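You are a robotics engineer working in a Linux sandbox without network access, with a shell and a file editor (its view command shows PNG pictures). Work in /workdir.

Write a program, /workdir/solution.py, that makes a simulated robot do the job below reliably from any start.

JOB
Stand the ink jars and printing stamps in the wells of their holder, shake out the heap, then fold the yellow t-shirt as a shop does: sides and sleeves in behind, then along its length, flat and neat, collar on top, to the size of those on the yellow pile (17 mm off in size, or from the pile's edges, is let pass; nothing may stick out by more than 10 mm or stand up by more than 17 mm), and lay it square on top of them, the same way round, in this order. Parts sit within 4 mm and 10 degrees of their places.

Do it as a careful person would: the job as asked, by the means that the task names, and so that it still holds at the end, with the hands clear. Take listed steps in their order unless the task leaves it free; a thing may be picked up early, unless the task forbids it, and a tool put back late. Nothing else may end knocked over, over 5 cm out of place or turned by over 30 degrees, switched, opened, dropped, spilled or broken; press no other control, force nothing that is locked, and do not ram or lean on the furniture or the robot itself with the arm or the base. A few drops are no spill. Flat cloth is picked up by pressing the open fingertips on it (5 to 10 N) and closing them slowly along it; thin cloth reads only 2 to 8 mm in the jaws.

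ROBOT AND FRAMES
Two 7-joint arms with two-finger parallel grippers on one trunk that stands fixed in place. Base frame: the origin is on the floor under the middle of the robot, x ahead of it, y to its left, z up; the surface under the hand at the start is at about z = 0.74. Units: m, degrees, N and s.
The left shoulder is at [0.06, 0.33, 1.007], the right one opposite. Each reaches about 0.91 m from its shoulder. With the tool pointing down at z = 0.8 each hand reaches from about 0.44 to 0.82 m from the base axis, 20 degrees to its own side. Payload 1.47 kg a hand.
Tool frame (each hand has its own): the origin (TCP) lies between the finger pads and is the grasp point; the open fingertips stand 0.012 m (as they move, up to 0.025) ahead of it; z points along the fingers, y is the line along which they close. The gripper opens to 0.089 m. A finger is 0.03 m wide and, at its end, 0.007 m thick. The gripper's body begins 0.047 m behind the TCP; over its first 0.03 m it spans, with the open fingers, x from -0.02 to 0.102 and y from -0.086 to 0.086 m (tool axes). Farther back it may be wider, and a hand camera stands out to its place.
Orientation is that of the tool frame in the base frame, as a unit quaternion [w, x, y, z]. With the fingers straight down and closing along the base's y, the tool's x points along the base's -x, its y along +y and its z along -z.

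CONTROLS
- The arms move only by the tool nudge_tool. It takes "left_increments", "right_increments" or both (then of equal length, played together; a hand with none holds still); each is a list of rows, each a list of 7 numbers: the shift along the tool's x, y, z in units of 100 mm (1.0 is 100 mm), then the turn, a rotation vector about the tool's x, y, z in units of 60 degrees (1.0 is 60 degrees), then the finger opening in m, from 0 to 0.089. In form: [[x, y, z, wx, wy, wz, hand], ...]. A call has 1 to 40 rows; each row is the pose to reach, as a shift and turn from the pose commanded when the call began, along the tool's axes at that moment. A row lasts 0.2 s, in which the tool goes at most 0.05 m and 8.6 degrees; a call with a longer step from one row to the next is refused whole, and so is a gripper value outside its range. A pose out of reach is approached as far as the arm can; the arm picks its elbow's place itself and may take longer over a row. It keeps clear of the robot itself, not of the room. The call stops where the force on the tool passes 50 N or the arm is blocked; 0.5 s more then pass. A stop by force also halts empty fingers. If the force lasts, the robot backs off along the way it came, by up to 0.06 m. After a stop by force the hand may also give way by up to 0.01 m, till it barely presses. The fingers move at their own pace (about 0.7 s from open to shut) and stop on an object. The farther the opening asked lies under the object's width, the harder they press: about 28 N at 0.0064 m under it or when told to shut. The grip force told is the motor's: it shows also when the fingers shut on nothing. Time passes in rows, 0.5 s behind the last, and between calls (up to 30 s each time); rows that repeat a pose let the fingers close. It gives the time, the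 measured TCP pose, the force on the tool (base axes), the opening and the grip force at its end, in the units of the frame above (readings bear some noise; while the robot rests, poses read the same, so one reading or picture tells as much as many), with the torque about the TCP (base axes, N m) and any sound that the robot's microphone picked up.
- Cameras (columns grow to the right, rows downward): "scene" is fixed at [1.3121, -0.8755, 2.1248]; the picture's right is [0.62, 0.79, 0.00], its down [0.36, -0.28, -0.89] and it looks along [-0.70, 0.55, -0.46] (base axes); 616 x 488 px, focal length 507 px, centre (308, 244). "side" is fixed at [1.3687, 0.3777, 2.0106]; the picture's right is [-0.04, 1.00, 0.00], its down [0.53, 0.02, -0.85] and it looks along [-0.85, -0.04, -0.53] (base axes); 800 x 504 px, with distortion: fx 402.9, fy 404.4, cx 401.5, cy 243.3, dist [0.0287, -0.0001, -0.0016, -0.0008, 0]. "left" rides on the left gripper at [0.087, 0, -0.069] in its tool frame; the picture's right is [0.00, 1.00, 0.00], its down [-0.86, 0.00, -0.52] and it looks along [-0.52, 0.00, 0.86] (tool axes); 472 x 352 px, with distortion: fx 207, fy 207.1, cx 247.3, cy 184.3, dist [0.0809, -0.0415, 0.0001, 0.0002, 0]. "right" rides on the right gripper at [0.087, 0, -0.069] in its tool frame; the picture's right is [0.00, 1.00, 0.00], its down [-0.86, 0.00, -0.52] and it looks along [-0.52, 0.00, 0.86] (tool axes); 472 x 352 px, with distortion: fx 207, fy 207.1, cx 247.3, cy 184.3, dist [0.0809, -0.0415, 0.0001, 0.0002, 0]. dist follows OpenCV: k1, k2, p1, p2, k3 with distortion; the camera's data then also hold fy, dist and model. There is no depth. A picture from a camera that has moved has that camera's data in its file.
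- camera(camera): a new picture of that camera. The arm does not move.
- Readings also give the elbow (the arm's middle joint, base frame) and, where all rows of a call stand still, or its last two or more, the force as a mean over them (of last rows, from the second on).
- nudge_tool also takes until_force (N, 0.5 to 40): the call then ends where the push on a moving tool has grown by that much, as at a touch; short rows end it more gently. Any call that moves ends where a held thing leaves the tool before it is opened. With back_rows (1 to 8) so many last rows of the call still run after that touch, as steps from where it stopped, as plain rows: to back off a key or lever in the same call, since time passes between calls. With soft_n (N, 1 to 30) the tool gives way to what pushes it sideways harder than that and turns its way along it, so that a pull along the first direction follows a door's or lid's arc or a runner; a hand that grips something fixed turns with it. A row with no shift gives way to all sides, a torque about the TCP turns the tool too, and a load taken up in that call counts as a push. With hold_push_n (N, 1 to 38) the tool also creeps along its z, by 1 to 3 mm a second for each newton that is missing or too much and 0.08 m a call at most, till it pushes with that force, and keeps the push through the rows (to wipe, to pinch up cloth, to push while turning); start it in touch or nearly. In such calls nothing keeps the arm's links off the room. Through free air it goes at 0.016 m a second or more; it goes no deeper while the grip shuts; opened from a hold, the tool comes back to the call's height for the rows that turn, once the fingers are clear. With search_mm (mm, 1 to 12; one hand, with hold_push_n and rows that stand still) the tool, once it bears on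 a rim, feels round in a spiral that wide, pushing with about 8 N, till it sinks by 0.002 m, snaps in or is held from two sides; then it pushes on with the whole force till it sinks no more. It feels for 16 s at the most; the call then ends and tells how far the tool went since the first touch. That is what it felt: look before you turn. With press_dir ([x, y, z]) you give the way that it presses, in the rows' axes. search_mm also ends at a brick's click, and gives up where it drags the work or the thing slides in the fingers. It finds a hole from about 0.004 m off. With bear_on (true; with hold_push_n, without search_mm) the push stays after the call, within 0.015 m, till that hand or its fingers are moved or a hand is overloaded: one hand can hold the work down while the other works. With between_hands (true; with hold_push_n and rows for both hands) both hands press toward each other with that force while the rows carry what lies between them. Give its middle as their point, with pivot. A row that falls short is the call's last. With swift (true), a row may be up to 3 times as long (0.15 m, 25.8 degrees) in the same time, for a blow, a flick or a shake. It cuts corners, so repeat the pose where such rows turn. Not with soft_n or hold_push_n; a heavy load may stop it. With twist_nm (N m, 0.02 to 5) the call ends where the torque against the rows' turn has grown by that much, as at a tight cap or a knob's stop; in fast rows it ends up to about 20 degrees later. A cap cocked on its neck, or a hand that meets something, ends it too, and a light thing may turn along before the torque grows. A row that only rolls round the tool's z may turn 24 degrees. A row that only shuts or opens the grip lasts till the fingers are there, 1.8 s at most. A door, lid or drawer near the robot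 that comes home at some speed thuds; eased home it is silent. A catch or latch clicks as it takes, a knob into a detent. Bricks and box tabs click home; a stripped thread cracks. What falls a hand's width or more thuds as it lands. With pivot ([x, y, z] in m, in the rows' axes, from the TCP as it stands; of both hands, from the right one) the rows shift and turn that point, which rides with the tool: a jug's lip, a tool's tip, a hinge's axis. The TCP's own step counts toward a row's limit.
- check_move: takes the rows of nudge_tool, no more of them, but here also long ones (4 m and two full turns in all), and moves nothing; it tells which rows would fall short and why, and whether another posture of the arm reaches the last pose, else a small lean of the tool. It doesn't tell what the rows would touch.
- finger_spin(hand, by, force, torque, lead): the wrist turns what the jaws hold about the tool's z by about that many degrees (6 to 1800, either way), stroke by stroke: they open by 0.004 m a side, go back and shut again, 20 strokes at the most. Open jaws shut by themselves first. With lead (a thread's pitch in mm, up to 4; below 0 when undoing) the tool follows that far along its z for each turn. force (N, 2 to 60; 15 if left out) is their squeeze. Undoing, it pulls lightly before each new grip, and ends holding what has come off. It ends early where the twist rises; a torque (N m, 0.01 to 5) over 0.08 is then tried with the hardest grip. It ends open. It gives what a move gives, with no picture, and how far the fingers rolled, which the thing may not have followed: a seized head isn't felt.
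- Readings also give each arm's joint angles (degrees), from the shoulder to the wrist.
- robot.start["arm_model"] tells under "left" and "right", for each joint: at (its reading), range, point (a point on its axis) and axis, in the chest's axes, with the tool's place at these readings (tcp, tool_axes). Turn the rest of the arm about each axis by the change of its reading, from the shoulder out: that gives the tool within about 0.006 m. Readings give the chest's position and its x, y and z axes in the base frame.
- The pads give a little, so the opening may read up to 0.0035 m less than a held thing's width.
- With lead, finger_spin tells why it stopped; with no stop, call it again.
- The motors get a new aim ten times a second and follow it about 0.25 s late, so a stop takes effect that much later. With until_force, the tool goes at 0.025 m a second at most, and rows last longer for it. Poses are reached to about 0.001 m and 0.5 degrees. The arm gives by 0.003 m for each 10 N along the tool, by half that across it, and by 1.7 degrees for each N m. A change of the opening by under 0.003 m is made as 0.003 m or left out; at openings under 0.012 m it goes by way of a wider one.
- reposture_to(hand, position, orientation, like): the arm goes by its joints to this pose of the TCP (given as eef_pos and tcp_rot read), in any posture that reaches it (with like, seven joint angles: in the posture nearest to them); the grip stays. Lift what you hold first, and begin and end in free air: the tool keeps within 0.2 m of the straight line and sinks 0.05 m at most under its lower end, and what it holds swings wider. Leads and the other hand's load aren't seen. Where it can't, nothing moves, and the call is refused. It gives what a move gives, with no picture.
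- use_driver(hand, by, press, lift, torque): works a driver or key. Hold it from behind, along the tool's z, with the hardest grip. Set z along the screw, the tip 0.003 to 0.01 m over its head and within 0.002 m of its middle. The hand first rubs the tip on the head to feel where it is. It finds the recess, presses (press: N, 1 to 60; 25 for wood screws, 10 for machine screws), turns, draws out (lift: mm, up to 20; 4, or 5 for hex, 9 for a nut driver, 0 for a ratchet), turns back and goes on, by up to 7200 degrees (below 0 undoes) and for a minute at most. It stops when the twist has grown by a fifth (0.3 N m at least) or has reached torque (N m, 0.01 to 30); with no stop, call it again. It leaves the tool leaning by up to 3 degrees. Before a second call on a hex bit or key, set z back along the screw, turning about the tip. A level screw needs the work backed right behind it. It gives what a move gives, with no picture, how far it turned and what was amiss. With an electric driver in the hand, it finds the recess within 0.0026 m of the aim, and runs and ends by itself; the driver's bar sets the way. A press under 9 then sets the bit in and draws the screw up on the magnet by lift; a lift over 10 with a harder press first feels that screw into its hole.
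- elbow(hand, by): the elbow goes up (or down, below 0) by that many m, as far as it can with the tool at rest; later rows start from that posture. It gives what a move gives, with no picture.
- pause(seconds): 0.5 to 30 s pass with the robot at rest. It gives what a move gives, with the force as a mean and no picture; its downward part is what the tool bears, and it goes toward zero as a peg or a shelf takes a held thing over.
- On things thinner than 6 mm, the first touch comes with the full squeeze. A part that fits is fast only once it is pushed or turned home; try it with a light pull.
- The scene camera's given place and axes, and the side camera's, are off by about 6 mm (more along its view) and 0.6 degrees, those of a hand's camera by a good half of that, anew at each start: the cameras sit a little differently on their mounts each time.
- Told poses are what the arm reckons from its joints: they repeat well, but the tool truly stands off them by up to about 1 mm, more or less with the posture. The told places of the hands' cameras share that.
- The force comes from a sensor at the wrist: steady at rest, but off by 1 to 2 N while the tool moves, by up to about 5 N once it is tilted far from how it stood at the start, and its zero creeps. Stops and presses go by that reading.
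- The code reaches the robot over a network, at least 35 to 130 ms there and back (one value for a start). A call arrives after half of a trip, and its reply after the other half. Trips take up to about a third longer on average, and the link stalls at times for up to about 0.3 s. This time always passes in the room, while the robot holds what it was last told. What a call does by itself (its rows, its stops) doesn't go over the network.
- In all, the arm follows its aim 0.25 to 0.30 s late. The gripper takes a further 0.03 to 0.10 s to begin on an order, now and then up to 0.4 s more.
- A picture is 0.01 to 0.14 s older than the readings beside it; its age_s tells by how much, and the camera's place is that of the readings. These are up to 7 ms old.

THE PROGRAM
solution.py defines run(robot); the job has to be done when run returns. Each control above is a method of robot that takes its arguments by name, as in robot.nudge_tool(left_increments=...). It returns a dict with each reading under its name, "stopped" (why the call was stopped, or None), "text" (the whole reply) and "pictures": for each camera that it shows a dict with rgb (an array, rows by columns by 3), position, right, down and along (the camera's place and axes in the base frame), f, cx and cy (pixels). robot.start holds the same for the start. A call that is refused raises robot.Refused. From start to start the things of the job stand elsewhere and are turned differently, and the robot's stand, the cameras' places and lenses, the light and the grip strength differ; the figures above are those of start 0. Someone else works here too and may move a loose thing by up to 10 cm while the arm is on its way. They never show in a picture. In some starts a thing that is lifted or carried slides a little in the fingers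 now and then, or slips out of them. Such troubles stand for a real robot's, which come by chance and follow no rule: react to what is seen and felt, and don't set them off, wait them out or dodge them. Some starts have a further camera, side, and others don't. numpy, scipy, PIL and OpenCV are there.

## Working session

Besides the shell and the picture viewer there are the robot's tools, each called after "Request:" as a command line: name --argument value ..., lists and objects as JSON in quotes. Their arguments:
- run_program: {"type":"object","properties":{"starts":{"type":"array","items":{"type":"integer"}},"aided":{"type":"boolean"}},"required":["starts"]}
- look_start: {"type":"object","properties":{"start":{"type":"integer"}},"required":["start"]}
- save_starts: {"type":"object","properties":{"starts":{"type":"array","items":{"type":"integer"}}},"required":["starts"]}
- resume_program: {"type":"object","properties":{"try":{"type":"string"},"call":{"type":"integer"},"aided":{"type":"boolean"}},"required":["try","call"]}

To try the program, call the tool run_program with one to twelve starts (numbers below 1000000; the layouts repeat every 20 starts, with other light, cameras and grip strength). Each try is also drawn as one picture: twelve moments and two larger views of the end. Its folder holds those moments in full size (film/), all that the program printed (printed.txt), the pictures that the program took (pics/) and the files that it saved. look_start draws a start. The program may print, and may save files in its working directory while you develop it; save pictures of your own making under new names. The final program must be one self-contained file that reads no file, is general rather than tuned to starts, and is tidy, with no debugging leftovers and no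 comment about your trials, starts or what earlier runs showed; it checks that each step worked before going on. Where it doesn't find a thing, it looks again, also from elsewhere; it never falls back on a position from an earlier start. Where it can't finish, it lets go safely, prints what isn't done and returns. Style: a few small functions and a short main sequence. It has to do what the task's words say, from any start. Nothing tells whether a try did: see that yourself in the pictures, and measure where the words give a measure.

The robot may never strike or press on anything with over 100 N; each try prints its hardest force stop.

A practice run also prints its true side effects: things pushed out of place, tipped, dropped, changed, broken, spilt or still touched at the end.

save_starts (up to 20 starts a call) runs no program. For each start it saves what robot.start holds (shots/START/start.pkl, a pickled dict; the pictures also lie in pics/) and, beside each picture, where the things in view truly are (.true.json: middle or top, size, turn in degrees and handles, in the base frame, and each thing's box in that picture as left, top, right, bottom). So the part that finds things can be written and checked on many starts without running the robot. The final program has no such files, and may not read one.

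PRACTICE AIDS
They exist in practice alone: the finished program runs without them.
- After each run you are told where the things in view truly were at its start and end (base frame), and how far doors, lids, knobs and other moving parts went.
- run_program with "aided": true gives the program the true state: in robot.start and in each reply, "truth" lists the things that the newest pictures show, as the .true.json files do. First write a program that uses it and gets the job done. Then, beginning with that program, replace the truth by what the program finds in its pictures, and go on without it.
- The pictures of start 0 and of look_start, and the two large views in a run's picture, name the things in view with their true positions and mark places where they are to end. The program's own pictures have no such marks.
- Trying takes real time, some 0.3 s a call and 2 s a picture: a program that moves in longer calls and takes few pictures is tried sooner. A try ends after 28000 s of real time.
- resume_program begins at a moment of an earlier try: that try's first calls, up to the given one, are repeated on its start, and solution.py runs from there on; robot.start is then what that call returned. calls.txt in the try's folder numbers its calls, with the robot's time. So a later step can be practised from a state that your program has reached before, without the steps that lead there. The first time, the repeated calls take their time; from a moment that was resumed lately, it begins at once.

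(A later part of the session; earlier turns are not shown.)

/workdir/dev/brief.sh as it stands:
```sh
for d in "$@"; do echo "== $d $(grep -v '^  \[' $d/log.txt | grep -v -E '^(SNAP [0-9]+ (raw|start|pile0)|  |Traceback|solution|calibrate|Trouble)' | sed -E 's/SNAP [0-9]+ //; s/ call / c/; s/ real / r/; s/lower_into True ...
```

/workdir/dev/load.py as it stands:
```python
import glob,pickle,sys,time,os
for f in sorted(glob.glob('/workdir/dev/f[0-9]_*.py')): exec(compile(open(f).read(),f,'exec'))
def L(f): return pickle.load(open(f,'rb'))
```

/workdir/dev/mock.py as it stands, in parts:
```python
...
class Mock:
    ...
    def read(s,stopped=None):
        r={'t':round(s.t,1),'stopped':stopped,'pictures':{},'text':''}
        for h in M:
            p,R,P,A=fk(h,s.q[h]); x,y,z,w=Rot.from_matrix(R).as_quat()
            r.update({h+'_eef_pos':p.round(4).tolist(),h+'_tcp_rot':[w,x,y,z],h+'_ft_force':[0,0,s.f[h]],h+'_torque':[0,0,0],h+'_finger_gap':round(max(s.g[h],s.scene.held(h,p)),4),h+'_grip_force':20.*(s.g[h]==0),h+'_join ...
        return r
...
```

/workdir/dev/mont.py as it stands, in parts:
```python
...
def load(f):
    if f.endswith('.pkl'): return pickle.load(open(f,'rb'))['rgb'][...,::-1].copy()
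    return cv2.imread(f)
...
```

```bash
cd /workdir; sh dev/brief.sh runs/019_start{14,18,11,19}
```

```text
== runs/019_start14 draw_taut 0.422|shake_out 0.422|A c33 0.771 r342|find_hem (0.563,-0.169,185.8)|is_face_up True|lay_by_hem True|B c47 0.769 r472|find_hem (0.695,-0.152,189.6)|is_face_up True|lies_open True|draw_taut 0.345|S c63 0.768 r662|see_strip (patch,(0.255,-0.025,-0.5))|measure_strip ([-0.018  0.002 ],0.007)|draw_taut 0.355|S c79 0.769 r879|see_strip (patch,(0.257,-0.049,2.5))|measure_strip ([-0.001  0.005 ],0.006)|S c82 0.769 r884|S c85 0.769 r888|see_pile (0.476,-0.644,3.8)|place_beside (0.452,-0.285,3.8)|push c93 0.769 r913|see_pile (0.448,-0.284,7.3)|push c96 0.769 r918|see_strip (patch,(0.257,-0.049,2.4))|P c114 0.812 r1228|FORCED redo|lies_square False|P c117 0.812 r1232|put_down None|push c133 0.792 r1453|push c136 0.792 r1457|TROUBLE see_pile 136 the pile is not to be told from other cloth|put_down None|
== runs/019_start18 draw_taut 0.421|shake_out 0.421|A c35 0.766 r346|find_hem (0.561,-0.166,186.7)|is_face_up True|lay_by_hem True|B c50 0.779 r484|find_hem (0.688,-0.153,188.0)|is_face_up True|lies_open True|draw_taut 0.358|S c65 0.768 r747|see_strip (patch,(0.258,-0.033,0.4))|measure_strip ([-0.017  0.014 ],0.002)|draw_taut 0.37|S c81 0.766 r941|see_strip (patch,(0.257,-0.051,4.4))|measure_strip ([0.004 0.021],0.003)|draw_taut 0.366|S c97 0.775 r1153|see_strip (patch,(0.261,-0.046,5.1))|measure_strip ([0.002 0.005 ],0.011)|FORCED refold|draw_taut 0.355|S c113 0.773 r1334|see_strip (patch,(0.256,-0.051,7.2))|measure_strip ([0.005 0.015],0.008)|S c116 0.773 r1338|S c119 0.773 r1341|see_pile (0.485,-0.720,-16.9)|place_beside (0.500,-0.266,13.1)|push c127 0.773 r1366|see_pile (0.499,-0.268,16.9)|push c130 0.773 r1370|see_strip (patch,(0.256,-0.051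,7.1))|P c148 0.812 r1654|lies_square False|P c151 0.812 r1657|put_down None|push c166 0.796 r1818|push c169 0.796 r1822|TROUBLE see_pile 169 the pile is not to be told from other cloth|put_down None|
== runs/019_start11 draw_taut 0.421|shake_out 0.421|A c33 0.773 r297|find_hem (0.551,-0.210,179.7)|is_face_up False|draw_taut 0.422|shake_out 0.422|A c49 0.769 r520|find_hem (0.328,-0.207,3.3)|is_face_up True|lay_by_hem False|B c63 0.772 r665|find_hem (0.288,-0.111,349.8)|is_face_up True|lay_by_hem True|B c78 0.772 r832|find_hem (0.275,-0.109,349.9)|is_face_up True|lies_open True|draw_taut 0.344|S c94 0.773 r1098|see_strip (patch,(0.253,-0.032,-0.3))|measure_strip ([-0.017  0.    ],0.012)|draw_taut 0.355|S c109 0.769 r1289|see_strip (patch,(0.250,-0.046,1.8))|measure_strip ([0.005 0.012],0.010)|S c112 0.769 r1295|S c115 0.769 r1299|see_pile (0.595,-0.762,2.4)|place_beside (0.495,-0.305,22.4)|push c123 0.769 r1332|see_pile (0.493,-0.307,25.5)|push c126 0.769 r1336|see_strip (patch,(0.250,-0.046,1.8))|P c145 0.811 r1635|FORCED redo|lies_square False|P c148 0.811 r1639|put_down None|push c165 0.794 r1801|see_pile (0.594,-0.757,0.0)|push c168 0.794 r1806|push c171 0.794 r1809|draw_taut 0.421|shake_out 0.421|A c187 0.774 r1987|find_hem (0.350,-0.425,92.2)|is_face_up True|TROUBLE lay_by_hem 188 the left arm found no way: it found no way there; nothing moved|put_down None|badB c192 0.774 r1996|find_hem (0.350,-0.425,92.1)|is_face_up True|TROUBLE lay_by_hem 193 the left arm found no way: it found no way there; nothing moved|put_down None|badB c197 0.774 r2003|find_hem (0.350,-0.425,92.6)|is_face_up True|TROUBLE lay_by_hem 198 the left arm found no way: it found no way there; nothing moved|put_down None|badB c203 0.774 r2012|find_hem (0.349,-0.425,92.0)|is_face_up True|TROUBLE lay_by_hem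 204 the left arm found no way: it found no way there; nothing moved|put_down None|badB c209 0.774 r2021|find_hem (0.349,-0.425,92.0)|is_face_up True|TROUBLE lay_by_hem 210 the left arm found no way: it found no way there; nothing moved|put_down None|badB c215 0.774 r2029|find_hem (0.349,-0.425,91.9)|is_face_up True|TROUBLE lay_by_hem 216 the left arm found no way: it found no way there; nothing moved|put_down None|badB c220 0.774 r2035|find_hem (0.349,-0.425,92.1)|is_face_up True|TROUBLE lay_by_hem 221 the left arm found no way: it found no way there; nothing moved|put_down None|badB c226 0.774 r2044|find_hem (0.349,-0.425,91.8)|is_face_up True|TROUBLE lay_by_hem 227 the left arm found no way: it found no way there; nothing moved|put_down None|badB c231 0.774 r2051|find_hem (0.349,-0.425,92.1)|is_face_up True|TROUBLE lay_by_hem 232 the left arm found no way: it found no way there; nothing moved|put_down None|badB c236 0.774 r2058|find_hem (0.349,-0.425,91.8)|is_face_up True|TROUBLE lay_by_hem 237 the left arm found no way: it found no way there; nothing moved|put_down None|badB c242 0.774 r2066|find_hem (0.350,-0.425,92.2)|is_face_up True|TROUBLE lay_by_hem 243 the left arm found no way: it found no way there; nothing moved|put_down None|badB c247 0.774 r2073|find_hem (0.349,-0.425,91.9)|is_face_up True|TROUBLE lay_by_hem 248 the left arm found no way: it found no way there; nothing moved|put_down None|badB c253 0.774 r2083|find_hem (0.350,-0.425,92.8)|is_face_up True|TROUBLE lay_by_hem 254 the left arm found no way: it found no way there; nothing moved|put_down None|put_down None|
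== runs/019_start19 draw_taut 0.423|shake_out 0.423|A c33 0.771 r316|find_hem (0.569,-0.168,186.4)|is_face_up True|lay_by_hem True|B c48 0.77 r459|find_hem (0.704,-0.157,188.0)|is_face_up True|lies_open True|draw_taut 0.355|S c64 0.776 r636|see_strip (patch,(0.262,-0.027,-0.7))|measure_strip ([-0.002 -0.000],0.009)|S c67 0.776 r640|see_pile (0.544,-0.654,-5.8)|place_beside (0.502,-0.290,19.2)|push c75 0.776 r660|see_pile (0.496,-0.288,21.8)|push c78 0.776 r663|see_strip (patch,(0.261,-0.027,-0.7))|P c96 0.822 r1054|FORCED redo|lies_square False|P c99 0.822 r1059|put_down None|push c116 0.8 r1295|see_pile (0.541,-0.648,-7.1)|push c119 0.8 r1300|push c122 0.8 r1304|draw_taut 0.422|shake_out 0.422|A c138 0.778 r1502|find_hem None|A c141 0.778 r1505|draw_taut 0.372|shake_out 0.372|A c158 0.77 r1685|find_hem (0.350,0.029,284.8)|is_face_up False|draw_taut 0.356|shake_out 0.356|A c176 0.778 r1862|find_hem (0.361,-0.235,0.9)|is_face_up False|lay_by_hem True|B c190 0.77 r1971|find_hem (0.265,-0.101,347.6)|is_face_up True|lies_open True|draw_taut 0.350|S c205 0.769 r2099|see_strip (patch,(0.257,-0.016,-1.6))|measure_strip ([0.012 0.013],0.009)|draw_taut 0.357|S c220 0.77 r2241|see_strip (patch,(0.266,-0.014,-0.0))|measure_strip ([-0.007  0.015],0.013)|draw_taut 0.353|S c235 0.772 r2355|see_strip (patch,(0.269,-0.012,0.0))|measure_strip ([0.002 0.018 ],0.016)|draw_taut 0.350|S c250 0.778 r2478|see_strip (patch,(0.259,-0.015,-0.0))|measure_strip ([0.006 0.006],0.017)|S c253 0.778 r2482|S c256 0.778 r2486|TROUBLE shake_out 257 the left arm found no way: it found no way there; nothing moved|put_down None|badA c262 0.778 r2498|badA c265 0.778 r2501|TROUBLE shake_out 266 the left arm found no way: it found no way there; nothing moved|put_down None|badA c270 0.778 r2512|badA c273 0.778 r2516|TROUBLE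 shake_out 274 the left arm found no way: it found no way there; nothing moved|put_down None|badA c279 0.778 r2527|badA c282 0.778 r2531|TROUBLE shake_out 283 the left arm found no way: it found no way there; nothing moved|put_down None|badA c288 0.778 r2541|badA c291 0.778 r2544|TROUBLE shake_out 292 the left arm found no way: it found no way there; nothing moved|put_down None|badA c296 0.778 r2554|badA c299 0.778 r2557|TROUBLE shake_out 300 the left arm found no way: it found no way there; nothing moved|put_down None|badA c304 0.778 r2566|badA c307 0.778 r2570|TROUBLE shake_out 308 the left arm found no way: it found no way there; nothing moved|put_down None|badA c312 0.778 r2578|badA c315 0.778 r2581|TROUBLE shake_out 316 the left arm found no way: it found no way there; nothing moved|put_down None|badA c320 0.778 r2592|badA c323 0.778 r2595|TROUBLE shake_out 324 the left arm found no way: it found no way there; nothing moved|put_down None|badA c329 0.778 r2606|badA c332 0.778 r2609|TROUBLE shake_out 333 the left arm found no way: it found no way there; nothing moved|put_down None|badA c338 0.778 r2618|badA c341 0.778 r2621|TROUBLE shake_out 342 the left arm found no way: it found no way there; nothing moved|put_down None|badA c346 0.778 r2630|badA c349 0.778 r2634|TROUBLE shake_out 350 the left arm found no way: it found no way there; nothing moved|put_down None|badA c355 0.778 r2645|badA c358 0.778 r2649|TROUBLE shake_out 359 the left arm found no way: it found no way there; nothing moved|put_down None|badA c364 0.778 r2660|badA c367 0.778 r2664|TROUBLE shake_out 368 the left arm found no way: it found no way there; nothing moved|put_down None|put_down None|
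```

```bash
cd /workdir; for s in 16 4 10 6 13 15 0 14 18 11 19; do python3 dev/meas.py $(ls runs/019_start$s/shot_*_P.pkl | head -1); done 2>&1; H=0.17 python3 dev/sheet.py /tmp/p.png 330 1330 $(for s in 16 4 10 6 13 15 0 14 18 11 19; do ls runs/019_start$s/shot_*_P.pkl | head -1; done)
```

```text
16 _P box [-104   98 -121  115] R [ -87  -94 -101 -104] L [90 91 97 97] fold [-118 -120 -118 -115 -110] top [ 97 101 101 110 101] 0.811 hem [(40, 86), (-45, 76)] cuff [(36, 35), (-26, 37)]
Traceback (most recent call last):
  File "/workdir/dev/meas.py", line 15, in <module>
    for f in sys.argv[1:]: (strip if '_S' in f[-8:] else packet)(f)
                           ~~~~~~~~~~~~~~~~~~~~~~~~~~~~~~~~~~~~~^^^
  File "/workdir/dev/meas.py", line 10, in packet
    if g<f: sl=max([q for q in L(g)['all'] if 'folded' in q['name']],key=lambda q:q['centre'][2])
               ~~~^^^^^^^^^^^^^^^^^^^^^^^^^^^^^^^^^^^^^^^^^^^^^^^^^^^^^^^^^^^^^^^^^^^^^^^^^^^^^^^
ValueError: max() iterable argument is empty
10 _P box [-100   91 -114  118] R [-96 -97 -98 -98] L [83 84 87 90] fold [-110 -113 -112 -110 -109] top [105 114 106 114 104] 0.813 hem [(52, 81), (-54, 83)] cuff [(50, 34), (-3, 41)]
Traceback (most recent call last):
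  File "/workdir/dev/meas.py", line 15, in <module>
    for f in sys.argv[1:]: (strip if '_S' in f[-8:] else packet)(f)
                           ~~~~~~~~~~~~~~~~~~~~~~~~~~~~~~~~~~~~~^^^
  File "/workdir/dev/meas.py", line 10, in packet
    if g<f: sl=max([q for q in L(g)['all'] if 'folded' in q['name']],key=lambda q:q['centre'][2])
               ~~~^^^^^^^^^^^^^^^^^^^^^^^^^^^^^^^^^^^^^^^^^^^^^^^^^^^^^^^^^^^^^^^^^^^^^^^^^^^^^^^
ValueError: max() iterable argument is empty
13 _P box [-108   94 -119  114] R [ -92  -97 -105 -106] L [88 88 92 92] fold [-115 -116 -118 -117 -114] top [106 104 104 105  98] 0.813 hem [(39, 74), (-54, 83)] cuff [(39, 41), (-13, 37)]
15 _P box [ -93  110 -122  110] R [-85 -88 -91 -91] L [ 85  93 106 106] fold [-112 -116 -119 -122 -117] top [ 96 105  99 100  98] 0.813 hem [(76, 69), (-69, 74)] cuff [(23, 23), (-30, 51)]
0 _P box [-107   88 -121  114] R [ -90  -96 -104 -106] L [86 84 88 87] fold [-115 -120 -120 -118 -116] top [ 94 102 100 110 105] 0.813 hem [(26, 79), (-62, 85)] cuff [(29, 21), (-14, 45)]
14 _P box [-102  105 -117  119] R [ -90  -94 -101  -98] L [ 92  94 102 102] fold [-116 -115 -115 -111 -112] top [106 119 107 113 102] 0.812 hem [(68, 74), (-80, 48)] cuff [(4, 66), (-24, 49)]
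18 _P box [-108  107 -126  113] R [ -96 -102 -106 -104] L [ 91  95 102 106] fold [-119 -123 -123 -122 -121] top [103  99 102 101  94] 0.812 hem [(64, 61), (-65, 78)] cuff [(16, 32), (0, 56)]
11 _P box [-109  101 -118  110] R [ -93 -102 -108 -108] L [ 88  89  96 101] fold [-116 -118 -116 -116 -115] top [ 98 110  98 109  95] 0.811 hem [(44, 85), (-70, 80)] cuff [(1, 61), (-22, 47)]
19 _P box [ -94  114 -129  110] R [-85 -88 -92 -93] L [ 78  95 109 110] fold [-118 -121 -126 -128 -119] top [ 96 110  97 104  92] 0.822 hem [(71, 71), (-43, 77)] cuff [(19, 29), (-22, 59)]
```

View /tmp/p.png

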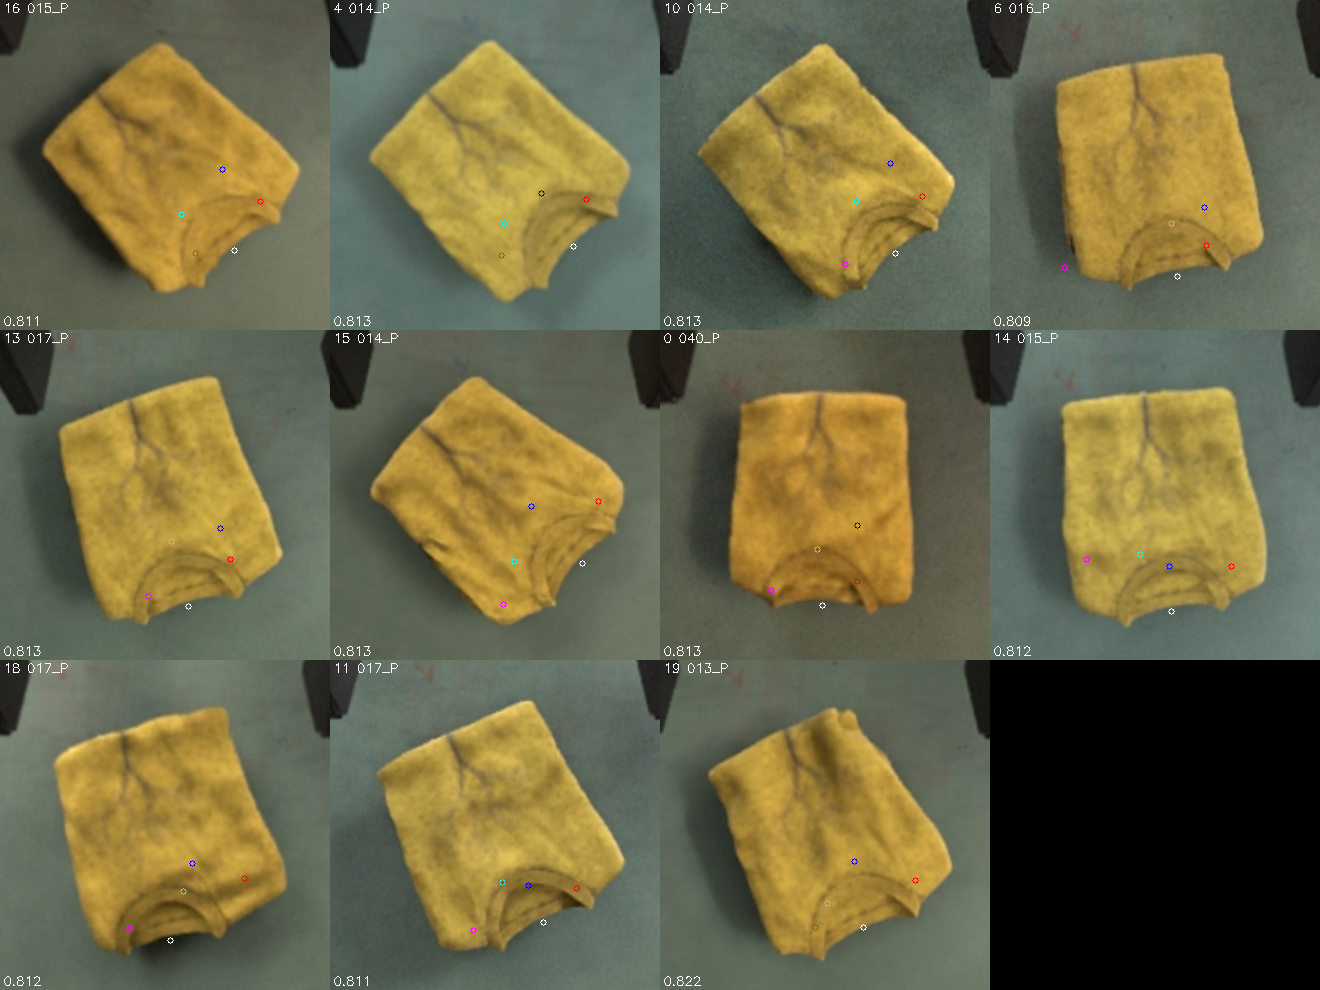

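```bash
cd /workdir; cat dev/load.py; cat > /tmp/a.py <<'E'
exec(open('/workdir/dev/load.py').read())
p=L('/workdir/runs/019_start16/shot_015_P.pkl')
for q in p['all']: print(q)
E
python3 /tmp/a.py
```

```text
import glob,pickle,sys,time,os
for f in sorted(glob.glob('/workdir/dev/f[0-9]_*.py')): exec(compile(open(f).read(),f,'exec'))
def L(f): return pickle.load(open(f,'rb'))
{'name': 'fabric ink jar', 'centre': [0.315, 0.128, 0.775], 'size': [0.045, 0.045, 0.06], 'yaw': -90.0, 'tilt': 0, 'foot_top_z': [0.745, 0.805]}
{'name': 'fabric ink jar', 'centre': [0.383, 0.14, 0.775], 'size': [0.045, 0.045, 0.06], 'yaw': -90.0, 'tilt': 0, 'foot_top_z': [0.745, 0.805]}
{'name': 'fabric ink jar', 'centre': [0.451, 0.128, 0.775], 'size': [0.045, 0.045, 0.06], 'yaw': -90.0, 'tilt': 0, 'foot_top_z': [0.745, 0.805]}
{'name': 'printing stamp', 'centre': [0.516, 0.133, 0.767], 'size': [0.041, 0.041, 0.044], 'yaw': -90.0, 'tilt': 0, 'foot_top_z': [0.745, 0.789]}
{'name': 'printing stamp', 'centre': [0.572, 0.133, 0.767], 'size': [0.041, 0.041, 0.044], 'yaw': -90.0, 'tilt': 0, 'foot_top_z': [0.745, 0.789]}
{'name': 'yellow t-shirt', 'centre': [0.584, -0.328, 0.794], 'corners': [[0.567, -0.458, 0.794], [0.72, -0.323, 0.786], [0.586, -0.186, 0.788], [0.454, -0.336, 0.787]], 'top_z': 0.811, 'own_corners': [[0.622, -0.23, 0.789], [0.675, -0.297, 0.787], [0.589, -0.269, 0.801], [0.635, -0.311, 0.795]], 'lies_open': 0.29, 'neck': [0.672, -0.256, 0.783]}
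{'name': 'folded yellow t-shirt', 'centre': [0.59, -0.319, 0.771], 'size': [0.189, 0.229, 0.021], 'yaw': -45.0, 'tilt': 0, 'foot_top_z': [0.761, 0.782]}
{'name': 'folded yellow t-shirt', 'centre': [0.589, -0.323, 0.75], 'size': [0.189, 0.229, 0.021], 'yaw': -48.0, 'tilt': 0, 'foot_top_z': [0.738, 0.762]}
{'name': 'ink holder', 'centre': [0.44, 0.246, 0.757], 'size': [0.066, 0.3, 0.024], 'yaw': -90.0, 'tilt': 0, 'foot_top_z': [0.745, 0.769]}
{'name': 'ink board', 'centre': [0.44, 0.188, 0.748], 'size': [0.19, 0.34, 0.017], 'yaw': -90.0, 'tilt': 0, 'foot_top_z': [0.74, 0.757]}
```

```bash
cd /workdir; H=0.25 python3 dev/sheet.py /tmp/p.png 330 1330 runs/019_start6/shot_0{08,10}_*.pkl $(ls runs/019_start6/shot_*_S.pkl | head -2) runs/019_start7/shot_00[6-9]*_S.pkl $(ls runs/019_start{16,4,10,15}/shot_*_S.pkl | awk -F/ '!s[$2]++') $(ls runs/019_start{13,14,18,11}/shot_*_S.pkl | awk -F/ '!s[$2]++'); ls runs/019_start6 runs/019_start7 | grep pkl | head -40 | tr '\n' ' '
```

```text
shot_001_rawstart.pkl shot_002_rawstart.pkl shot_003_rawstart.pkl shot_004_start.pkl shot_005_start.pkl shot_006_start.pkl shot_007_A.pkl shot_008_A.pkl shot_009_B.pkl shot_010_S.pkl shot_011_S.pkl shot_012_S.pkl shot_013_S.pkl shot_014_push.pkl shot_015_push.pkl shot_016_P.pkl shot_017_push.pkl shot_001_rawstart.pkl shot_002_rawstart.pkl shot_003_rawstart.pkl shot_004_start.pkl shot_005_start.pkl shot_006_start.pkl shot_007_A.pkl shot_008_B.pkl shot_009_S.pkl shot_010_S.pkl shot_011_S.pkl shot_012_S.pkl shot_013_S.pkl shot_014_S.pkl shot_015_badA.pkl shot_016_badA.pkl shot_017_badA.pkl shot_018_badA.pkl shot_019_badA.pkl shot_020_badA.pkl shot_021_badA.pkl shot_022_badA.pkl shot_023_badA.pkl 
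```

View /tmp/p.png

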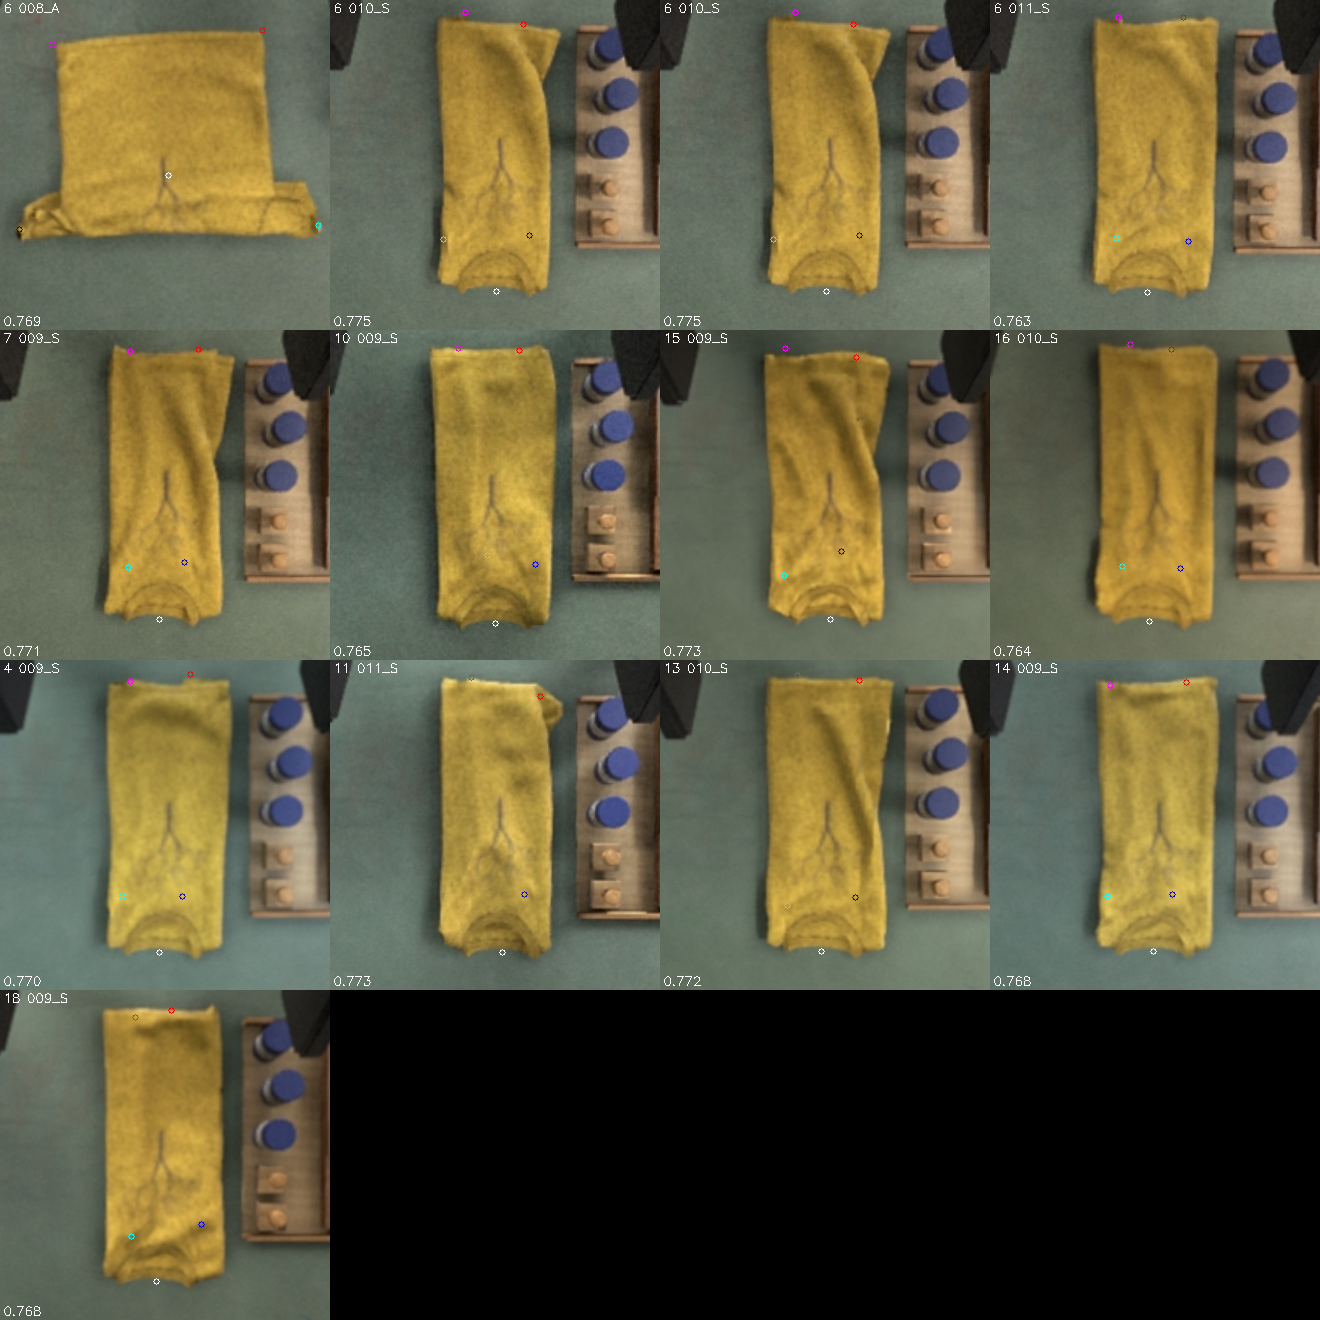

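```bash
cd /workdir; grep -n -A14 "^def fold_sides" dev/old/018/f5_shirt.py; grep -n -E "^(OUT_|BACK_|BENCH|LINE|STRIP)" dev/old/018/f5_shirt.py; cat dev/e12.py | head -8; python3 dev/meas.py $(ls runs/018_start*/shot_*_S.pkl | awk -F/ '!s[$2]++'); echo; python3 dev/meas.py $(ls runs/019_start*/shot_*_S.pkl | awk -F/ '!s[$2]++'); H=0.25 python3 dev/sheet.py /tmp/p.png 330 1330 $(ls runs/018_start*/shot_*_S.pkl | awk -F/ '!s[$2]++')
```

```text
121:def fold_sides(arms, patch, frame):
122-    """Hangs the shirt by the fold line of one side, which drops behind. Lays the other side down, and the body back over it.
123-
124-    The shoulders are folded narrower than the hem, since the sleeves' weight widens them again later."""
125-    neck = find_neck(patch, frame)
126-    shoulder = patch.ends(frame, [neck + LINE[1] - 0.02])[1, 0] - 0.02
127-    grips = dict(left=(frame.xy(LINE[0], 0.02), -frame.left), right=(frame.xy(neck + LINE[1], shoulder), -frame.left))
128-    laid = Frame(BENCH.xy(-WIDTH / 2, (0.02 + shoulder) / 2), BENCH.course + 90)
129-    pinch(arms, grips, FOLD_SPAN, meet=0.3, turn=turn_to(laid, grips["left"][0], grips["right"][0]))
130-    lift(arms, laid, 0, TABLE + 0.37, apart(arms) - 0.012)
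131-    width = draw_taut(arms, laid, 0, TABLE + 0.37, apart(arms) + 0.012)
132-    legs = [pair(laid, v, TABLE + z, width) for v, z, wider in SIDE_FOLD]
133-    for leg, wider in zip(legs, SIDE_FOLD[:, 2]):
134-        for hand, share in zip(HANDS, WIDE):
135-            leg[hand]["tip"] += at(share * wider * laid.along, 0)
9:BENCH = Frame((0.27, -0.025), -6)
BASE = dict()
VARS = {16: dict(), 4: dict(INSET=.024), 7: dict(SPAN=.066), 8: dict(TAUT=3.2), 10: dict(INSET=.028, SPAN=.062), 0: dict(TIP=15, PULL=.025), 1: dict(TAUT=3.2, INSET=.024, SPAN=.066),
        2: dict(WIDE=(.5, .3)), 6: dict(SPLAY=2, INSET=.02), 12: dict(WIDE=(.8, -.2), PULL=.06), 14: dict(TIP=45, DROP=.01), 18: dict(TAUT=3.2, SPAN=.062, INSET=.022, DRAG=.03)}
def body(arms, n):
    globals().update({**BASE, **VARS.get(n, {})})
    arms.park("right")
    holder = calibrate(arms, find_holder(arms))
    LAST[0] = "heap"
1 R [-95 -93 -90 -90 -90 -91 -95] L [105 104 104 103  99  96  94] W [199 197 193 193 189 187 189] neck -13 hem -2 top 418 0.768 cuffs [(52, 325), (-31, 339)]
10 R [-101  -95  -92  -90  -88  -89  -89] L [89 88 89 91 89 90 90] W [189 183 181 181 177 180 180] neck -13 hem -6 top 416 0.763 cuffs [(57, 324), (-45, 336)]
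12 R [-95 -91 -86 -81 -80 -85 -87] L [87 90 91 89 87 86 86] W [181 181 177 169 167 171 173] neck 5 hem -12 top 414 0.769 cuffs [(41, 338), (-79, 315)]
14 R [-95 -93 -90 -88 -90 -91 -91] L [107 102  97  94  93  92  88] W [202 195 187 183 183 183 179] neck -13 hem -7 top 406 0.766 cuffs [(43, 322), (-43, 323)]
16 R [-93 -91 -88 -87 -86 -91 -93] L [100  98 100  99  97  94  92] W [193 189 187 186 183 185 186] neck -15 hem -2 top 429 0.767 cuffs [(52, 325), (-47, 337)]
18 R [-91 -89 -90 -91 -94 -95 -91] L [95 96 96 95 93 92 90] W [186 186 186 185 187 187 182] neck -20 hem -5 top 417 0.767 cuffs [(26, 328), (-41, 334)]
2 R [-93 -89 -86 -85 -88 -91 -93] L [90 90 89 89 87 86 86] W [183 179 175 173 175 178 179] neck 5 hem -6 top 416 0.77 cuffs [(25, 334), (-77, 317)]
4 R [-97 -95 -92 -87 -90 -93 -95] L [89 92 93 93 91 92 90] W [186 187 185 179 181 185 185] neck -15 hem -10 top 412 0.767 cuffs [(24, 321), (-44, 323)]
6 R [-93 -91 -88 -87 -84 -87 -91] L [104  80  75  77  77  76  74] W [197 171 163 163 161 163 165] neck -13 hem -2 top 415 0.776 cuffs [(26, 322), (-48, 318)]
7 R [-99 -91 -88 -87 -92 -93 -97] L [93 98 98 95 95 94 94] W [191 189 186 181 187 187 191] neck -3 hem -10 top 403 0.764 cuffs [(42, 312), (-41, 305)]
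8 R [-97 -93 -94 -89 -90 -91 -93] L [107 102  97  93  93  92  90] W [203 195 191 181 182 184 183] neck -7 hem -8 top 415 0.767 cuffs [(47, 326), (-48, 327)]

0 R [-99 -87 -76 -65 -66 -65 -59] L [ 83  92  96 103 109 112 115] W [181 180 171 167 175 177 173] neck 40 hem -12 top 413 0.767 cuffs [(59, 325), (-56, 328)]
10 R [-99 -85 -76 -71 -60 -55 -51] L [ 91  98 106 109 113 116 117] W [189 184 181 179 173 171 167] neck 39 hem -14 top 411 0.765 cuffs [(90, 307), (16, 300)]
11 R [-91 -83 -74 -69 -64 -61 -57] L [ 87  84  96  99 105 108 113] W [177 167 169 167 169 169 169] neck 41 hem -17 top 397 0.773 cuffs [(65, 298), (-49, 314)]
13 R [-91 -85 -74 -69 -64 -63 -55] L [ 97  94  93 103 113 122 122] W [187 180 167 171 177 185 177] neck 31 hem -11 top 406 0.772 cuffs [(73, 315), (-27, 337)]
14 R [-89 -79 -70 -61 -56 -57 -57] L [ 91  98 102 103 109 112 114] W [180 177 171 163 165 169 171] neck 31 hem -14 top 396 0.768 cuffs [(52, 301), (-45, 314)]
15 R [-103  -91  -82  -71  -66  -61  -60] L [ 87  82  87  97 105 112 117] W [189 173 169 167 171 173 177] neck 37 hem -11 top 405 0.773 cuffs [(43, 290), (-39, 335)]
16 R [-89 -81 -72 -67 -62 -63 -61] L [ 91  96 102 105 111 116 118] W [180 178 173 171 173 179 179] neck 27 hem -14 top 410 0.764 cuffs [(65, 317), (-22, 324)]
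18 R [-97 -85 -78 -73 -66 -61 -59] L [ 85  90 102 105 113 120 122] W [181 175 180 177 179 181 181] neck 24 hem -10 top 409 0.768 cuffs [(83, 306), (-20, 337)]
19 R [-95 -81 -68 -61 -56 -55 -53] L [ 96  94  91  91 105 112 117] W [191 175 159 151 161 167 169] neck 26 hem -7 top 410 0.776 cuffs [(58, 322), (-48, 334)]
4 R [-96 -89 -78 -70 -66 -65 -61] L [ 91  94 100 100 103 106 108] W [187 184 178 171 169 171 169] neck 21 hem -13 top 397 0.77 cuffs [(47, 304), (-43, 314)]
6 R [-95 -85 -72 -67 -60 -57 -57] L [ 86  78  93  97 103 108 110] W [181 163 165 163 163 165 167] neck 36 hem -4 top 408 0.775 cuffs [(76, 312), (-52, 332)]
7 R [-91 -83 -76 -71 -64 -61 -61] L [ 95  92  91  99 105 114 116] W [186 175 167 169 169 175 177] neck 25 hem -12 top 401 0.771 cuffs [(54, 304), (-29, 320)]
```

View /tmp/p.png

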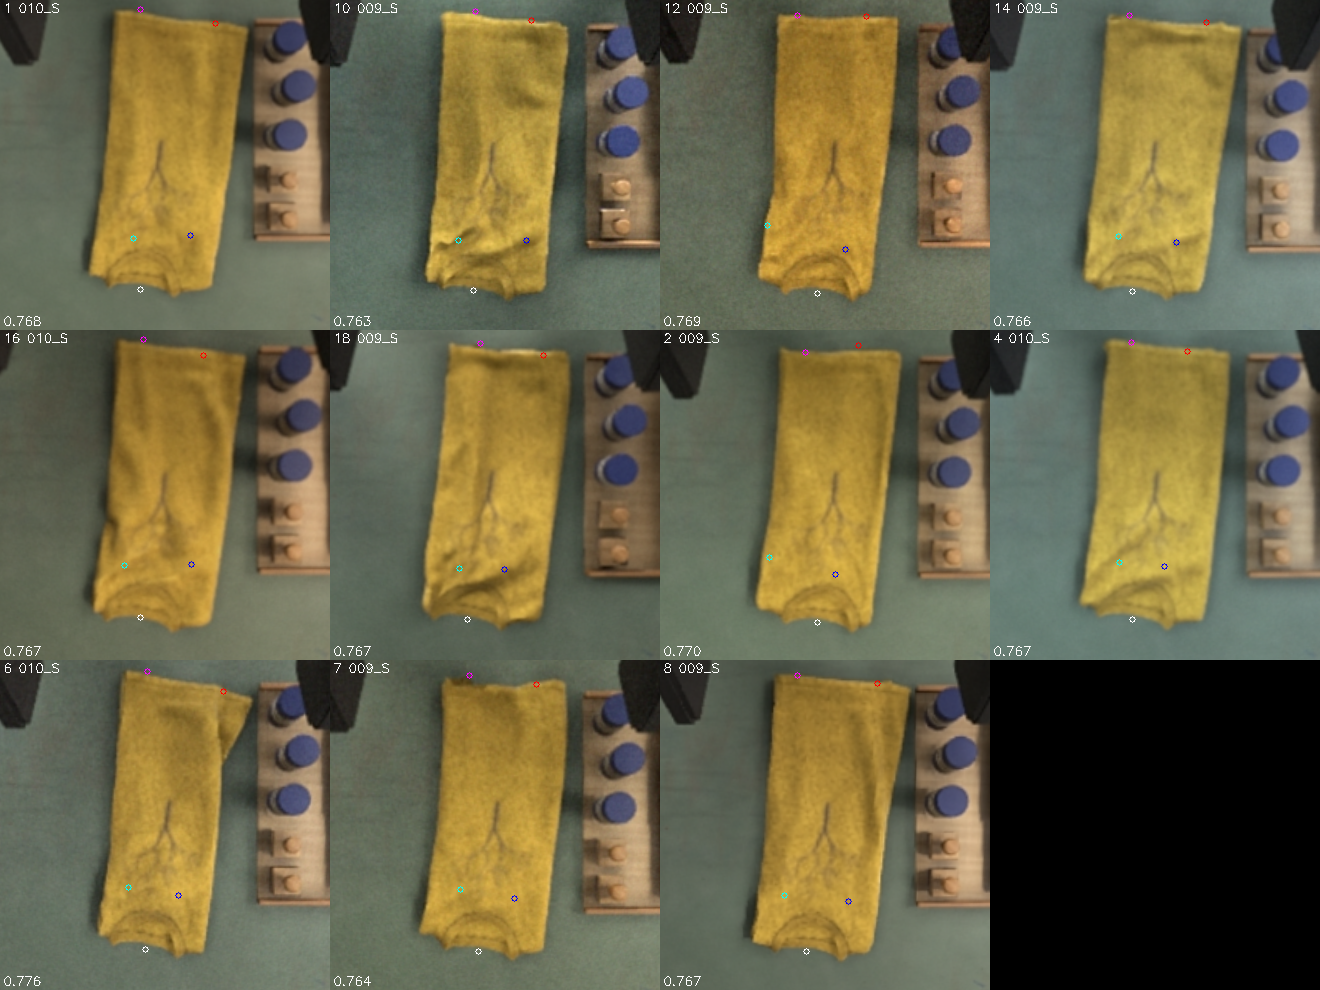

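```bash
cd /workdir; grep -B4 -m1 "TROUBLE" runs/019_start7/log.txt | cut -c1-260;  grep -B4 -m1 "TROUBLE" runs/019_start19/log.txt | cut -c1-260; grep -B4 -m1 "TROUBLE" runs/019_start11/log.txt | cut -c1-260; sed -n 118,124p runs/019_start7/calls.txt | cut -c1-300; cat dev/kin.py | head -60
```

```text
  [116 1s t=251.7 ] R[0.415,-0.1991,1.2468] g0.0888 F[0.1,0.0,0.3] T[0.0,0.02,-0.01] q[1,-32,16,107,2,80,16]
  [117 3s t=253.9 ] R[0.4147,-0.0276,1.1168] g0.0888 F[-0.3,0.3,0.3] T[-0.05,-0.04,-0.04] q[8,-20,34,116,-6,62,44]
SNAP 14 S call 118 0.778 t 253.9 real 1265
  [119 4s t=257.6 ] R[0.6577,0.042,0.8947] g0.0888 F[0.2,0.2,0.5] T[-0.05,0.02,0.0] q[31,53,2,50,-2,74,-101]
TROUBLE shake_out 119 the left arm found no way: it found no way there; nothing moved
  [254 1s t=574.2 ] R[0.415,-0.2001,1.2466] g0.0888 F[0.1,-0.4,0.1] T[0.06,0.02,0.05] q[1,-32,15,107,2,80,16]
  [255 2s t=575.7 ] R[0.4133,-0.0128,1.1164] g0.0888 F[0.1,-0.3,0.2] T[0.03,0.03,0.03] q[9,-18,35,114,-8,62,47]
SNAP 28 S call 256 0.778 t 575.7 real 2486
  [257 4s t=579.3 ] R[0.6667,0.041,0.8955] g0.0888 F[0.2,-0.5,0.2] T[0.07,0.03,0.0] q[30,53,4,51,-4,72,-92]
TROUBLE shake_out 257 the left arm found no way: it found no way there; nothing moved
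SNAP 22 A call 187 0.774 t 421.4 real 1987
find_hem F(0.3500,-0.4257,92.2)
is_face_up True
  [188 3s t=423.7 ] R[0.4817,-0.3827,0.8922] g0.0885 F[-0.1,-0.1,0.2] T[0.01,-0.03,0.01] q[-8,-3,1,133,0,50,-10]
TROUBLE lay_by_hem 188 the left arm found no way: it found no way there; nothing moved
118 253.9 s camera
119 257.6 s reposture_to
120 259.7 s nudge_tool
121 260.8 s nudge_tool
122 263.9 s reposture_to
123 264.0 s camera
124 265.0 s nudge_tool
import pickle, numpy as np
from scipy.spatial.transform import Rotation as Rot
S=pickle.load(open('/workdir/shots/0/start.pkl','rb')); M=S['arm_model']; CH=np.array([0,0,1.007])
def rod(a,t):
    K=np.array([[0,-a[2],a[1]],[a[2],0,-a[0]],[-a[1],a[0],0]]); return np.eye(3)+np.sin(t)*K+(1-np.cos(t))*K@K
def fk(h,q):
    m=M[h]; R=np.eye(3); t=np.zeros(3); P=[];A=[]
    for i in range(7):
        a=np.array(m['axis'][i]); a=a/np.linalg.norm(a); p=np.array(m['point'][i])
        P.append(R@p+t+CH); A.append(R@a)
        Ri=rod(a,np.radians(q[i]-m['at'][i])); t=t+R@(p-Ri@p); R=R@Ri
    return R@np.array(m['tcp'])+t+CH, R@np.array(m['tool_axes']).T, np.array(P), np.array(A)
def ik(h,p,R,q0,n=60):
    q=np.array(q0,float); rg=np.array(M[h]['range']); R=R.as_matrix() if hasattr(R,'as_matrix') else R
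    for _ in range(n):
        pp,RR,P,A=fk(h,q)
        e=np.r_[p-pp,0.3*Rot.from_matrix(R@RR.T).as_rotvec()]
        if np.linalg.norm(e)<3e-4: break
        J=np.vstack([np.cross(A,pp-P).T,0.3*A.T])
        dq=J.T@np.linalg.solve(J@J.T+1e-3*np.eye(6),e)
        dq*=min(1,0.3/np.abs(dq).max())
        q=np.clip(q+np.degrees(dq),rg[:,0],rg[:,1])
    return q,np.linalg.norm(e)
def down(yaw=0.0, pitch=0.0, roll=0.0):
    return (Rot.from_euler("ZYX", [yaw, -pitch, roll], degrees=True) * Rot.from_quat([0, 1, 0, 0]))
def lean(R,az,t):
    return Rot.from_rotvec(np.radians(t)*np.array([np.sin(np.radians(az)),-np.cos(np.radians(az)),0]))*R
if __name__=='__main__':
    for h in M:
        p,R,P,A=fk(h,np.zeros(7)); print(h,p.round(3),R.round(2),P.round(3),A.round(2),sep='\n')
    print(fk('right',[163.2, -75.7, -22.2, 85.1, -65.0, 156.4, -175.3])[0])
    for t in (0,20,40,60,90):
        out=[]
        for z in (0.75,0.9,1.05,1.2,1.35):
            ok=[]; q=[0,10,0,80,0,70,0]
            for r in np.arange(0.3,0.95,0.01):
                q,e=ik('right',np.array([0.06+r,-0.33,z]),lean(down(-180),0,t),q)
                if e<1e-3: ok.append(r)
            out.append((z,round(min(ok),2),round(max(ok),2)) if ok else (z,None))
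        print(t,[tuple(map(lambda v: float(v) if v else v,o)) for o in out])
```

```bash
cd /workdir; sed -n '/^SIDE_FOLD/,/^$/p' dev/old/018/f5_shirt.py; grep -n -E "SIDE_FOLD =|WIDE|LINE" dev/old/018/f5_shirt.py | head -5; H=0.32 python3 dev/sheet.py /tmp/p.png 262 1320 $(ls runs/019_start0/shot_*_A.pkl | sed -n '3~2p' | head -10) $(ls runs/019_start0/shot_*_S.pkl | sed -n '2,4p') $(ls runs/019_start11/shot_*_push.pkl | tail -1) $(ls runs/019_start11/shot_*_A.pkl | tail -1) $(ls runs/019_start19/shot_*_push.pkl | tail -1) $(ls runs/019_start19/shot_*_A.pkl | sed -n '2p;4p') $(ls runs/019_start14/shot_*_push.pkl | tail -1) $(ls runs/019_start18/shot_*_push.pkl | tail -1)
```

```text
SIDE_FOLD = np.array([(0.01, 0.345, 0), (0.05, 0.32, 0.01), (0.148, 0.235, 0.02), (0.214, 0.171, 0.024), (0.19, 0.171, 0),
                      (0.17, 0.136, -0.01), (0.083, 0.05, -0.01), (0.04, 0.022, -0.01), (0.012, 0.014, 0)])

11:TAUT, SLEEVES, HEM_BITE, HEM_SPAN, FOLD_SPAN, LINE, WIDE = 2.2, 0.425, 0.034, 0.034, 0.038, (-0.075, -0.06), (0.8, 0.1)
12:SIDE_FOLD = np.array([(0.01, 0.345, 0), (0.05, 0.32, 0.01), (0.148, 0.235, 0.02), (0.214, 0.171, 0.024), (0.19, 0.171, 0),
126:    shoulder = patch.ends(frame, [neck + LINE[1] - 0.02])[1, 0] - 0.02
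127:    grips = dict(left=(frame.xy(LINE[0], 0.02), -frame.left), right=(frame.xy(neck + LINE[1], shoulder), -frame.left))
134:        for hand, share in zip(HANDS, WIDE):
```

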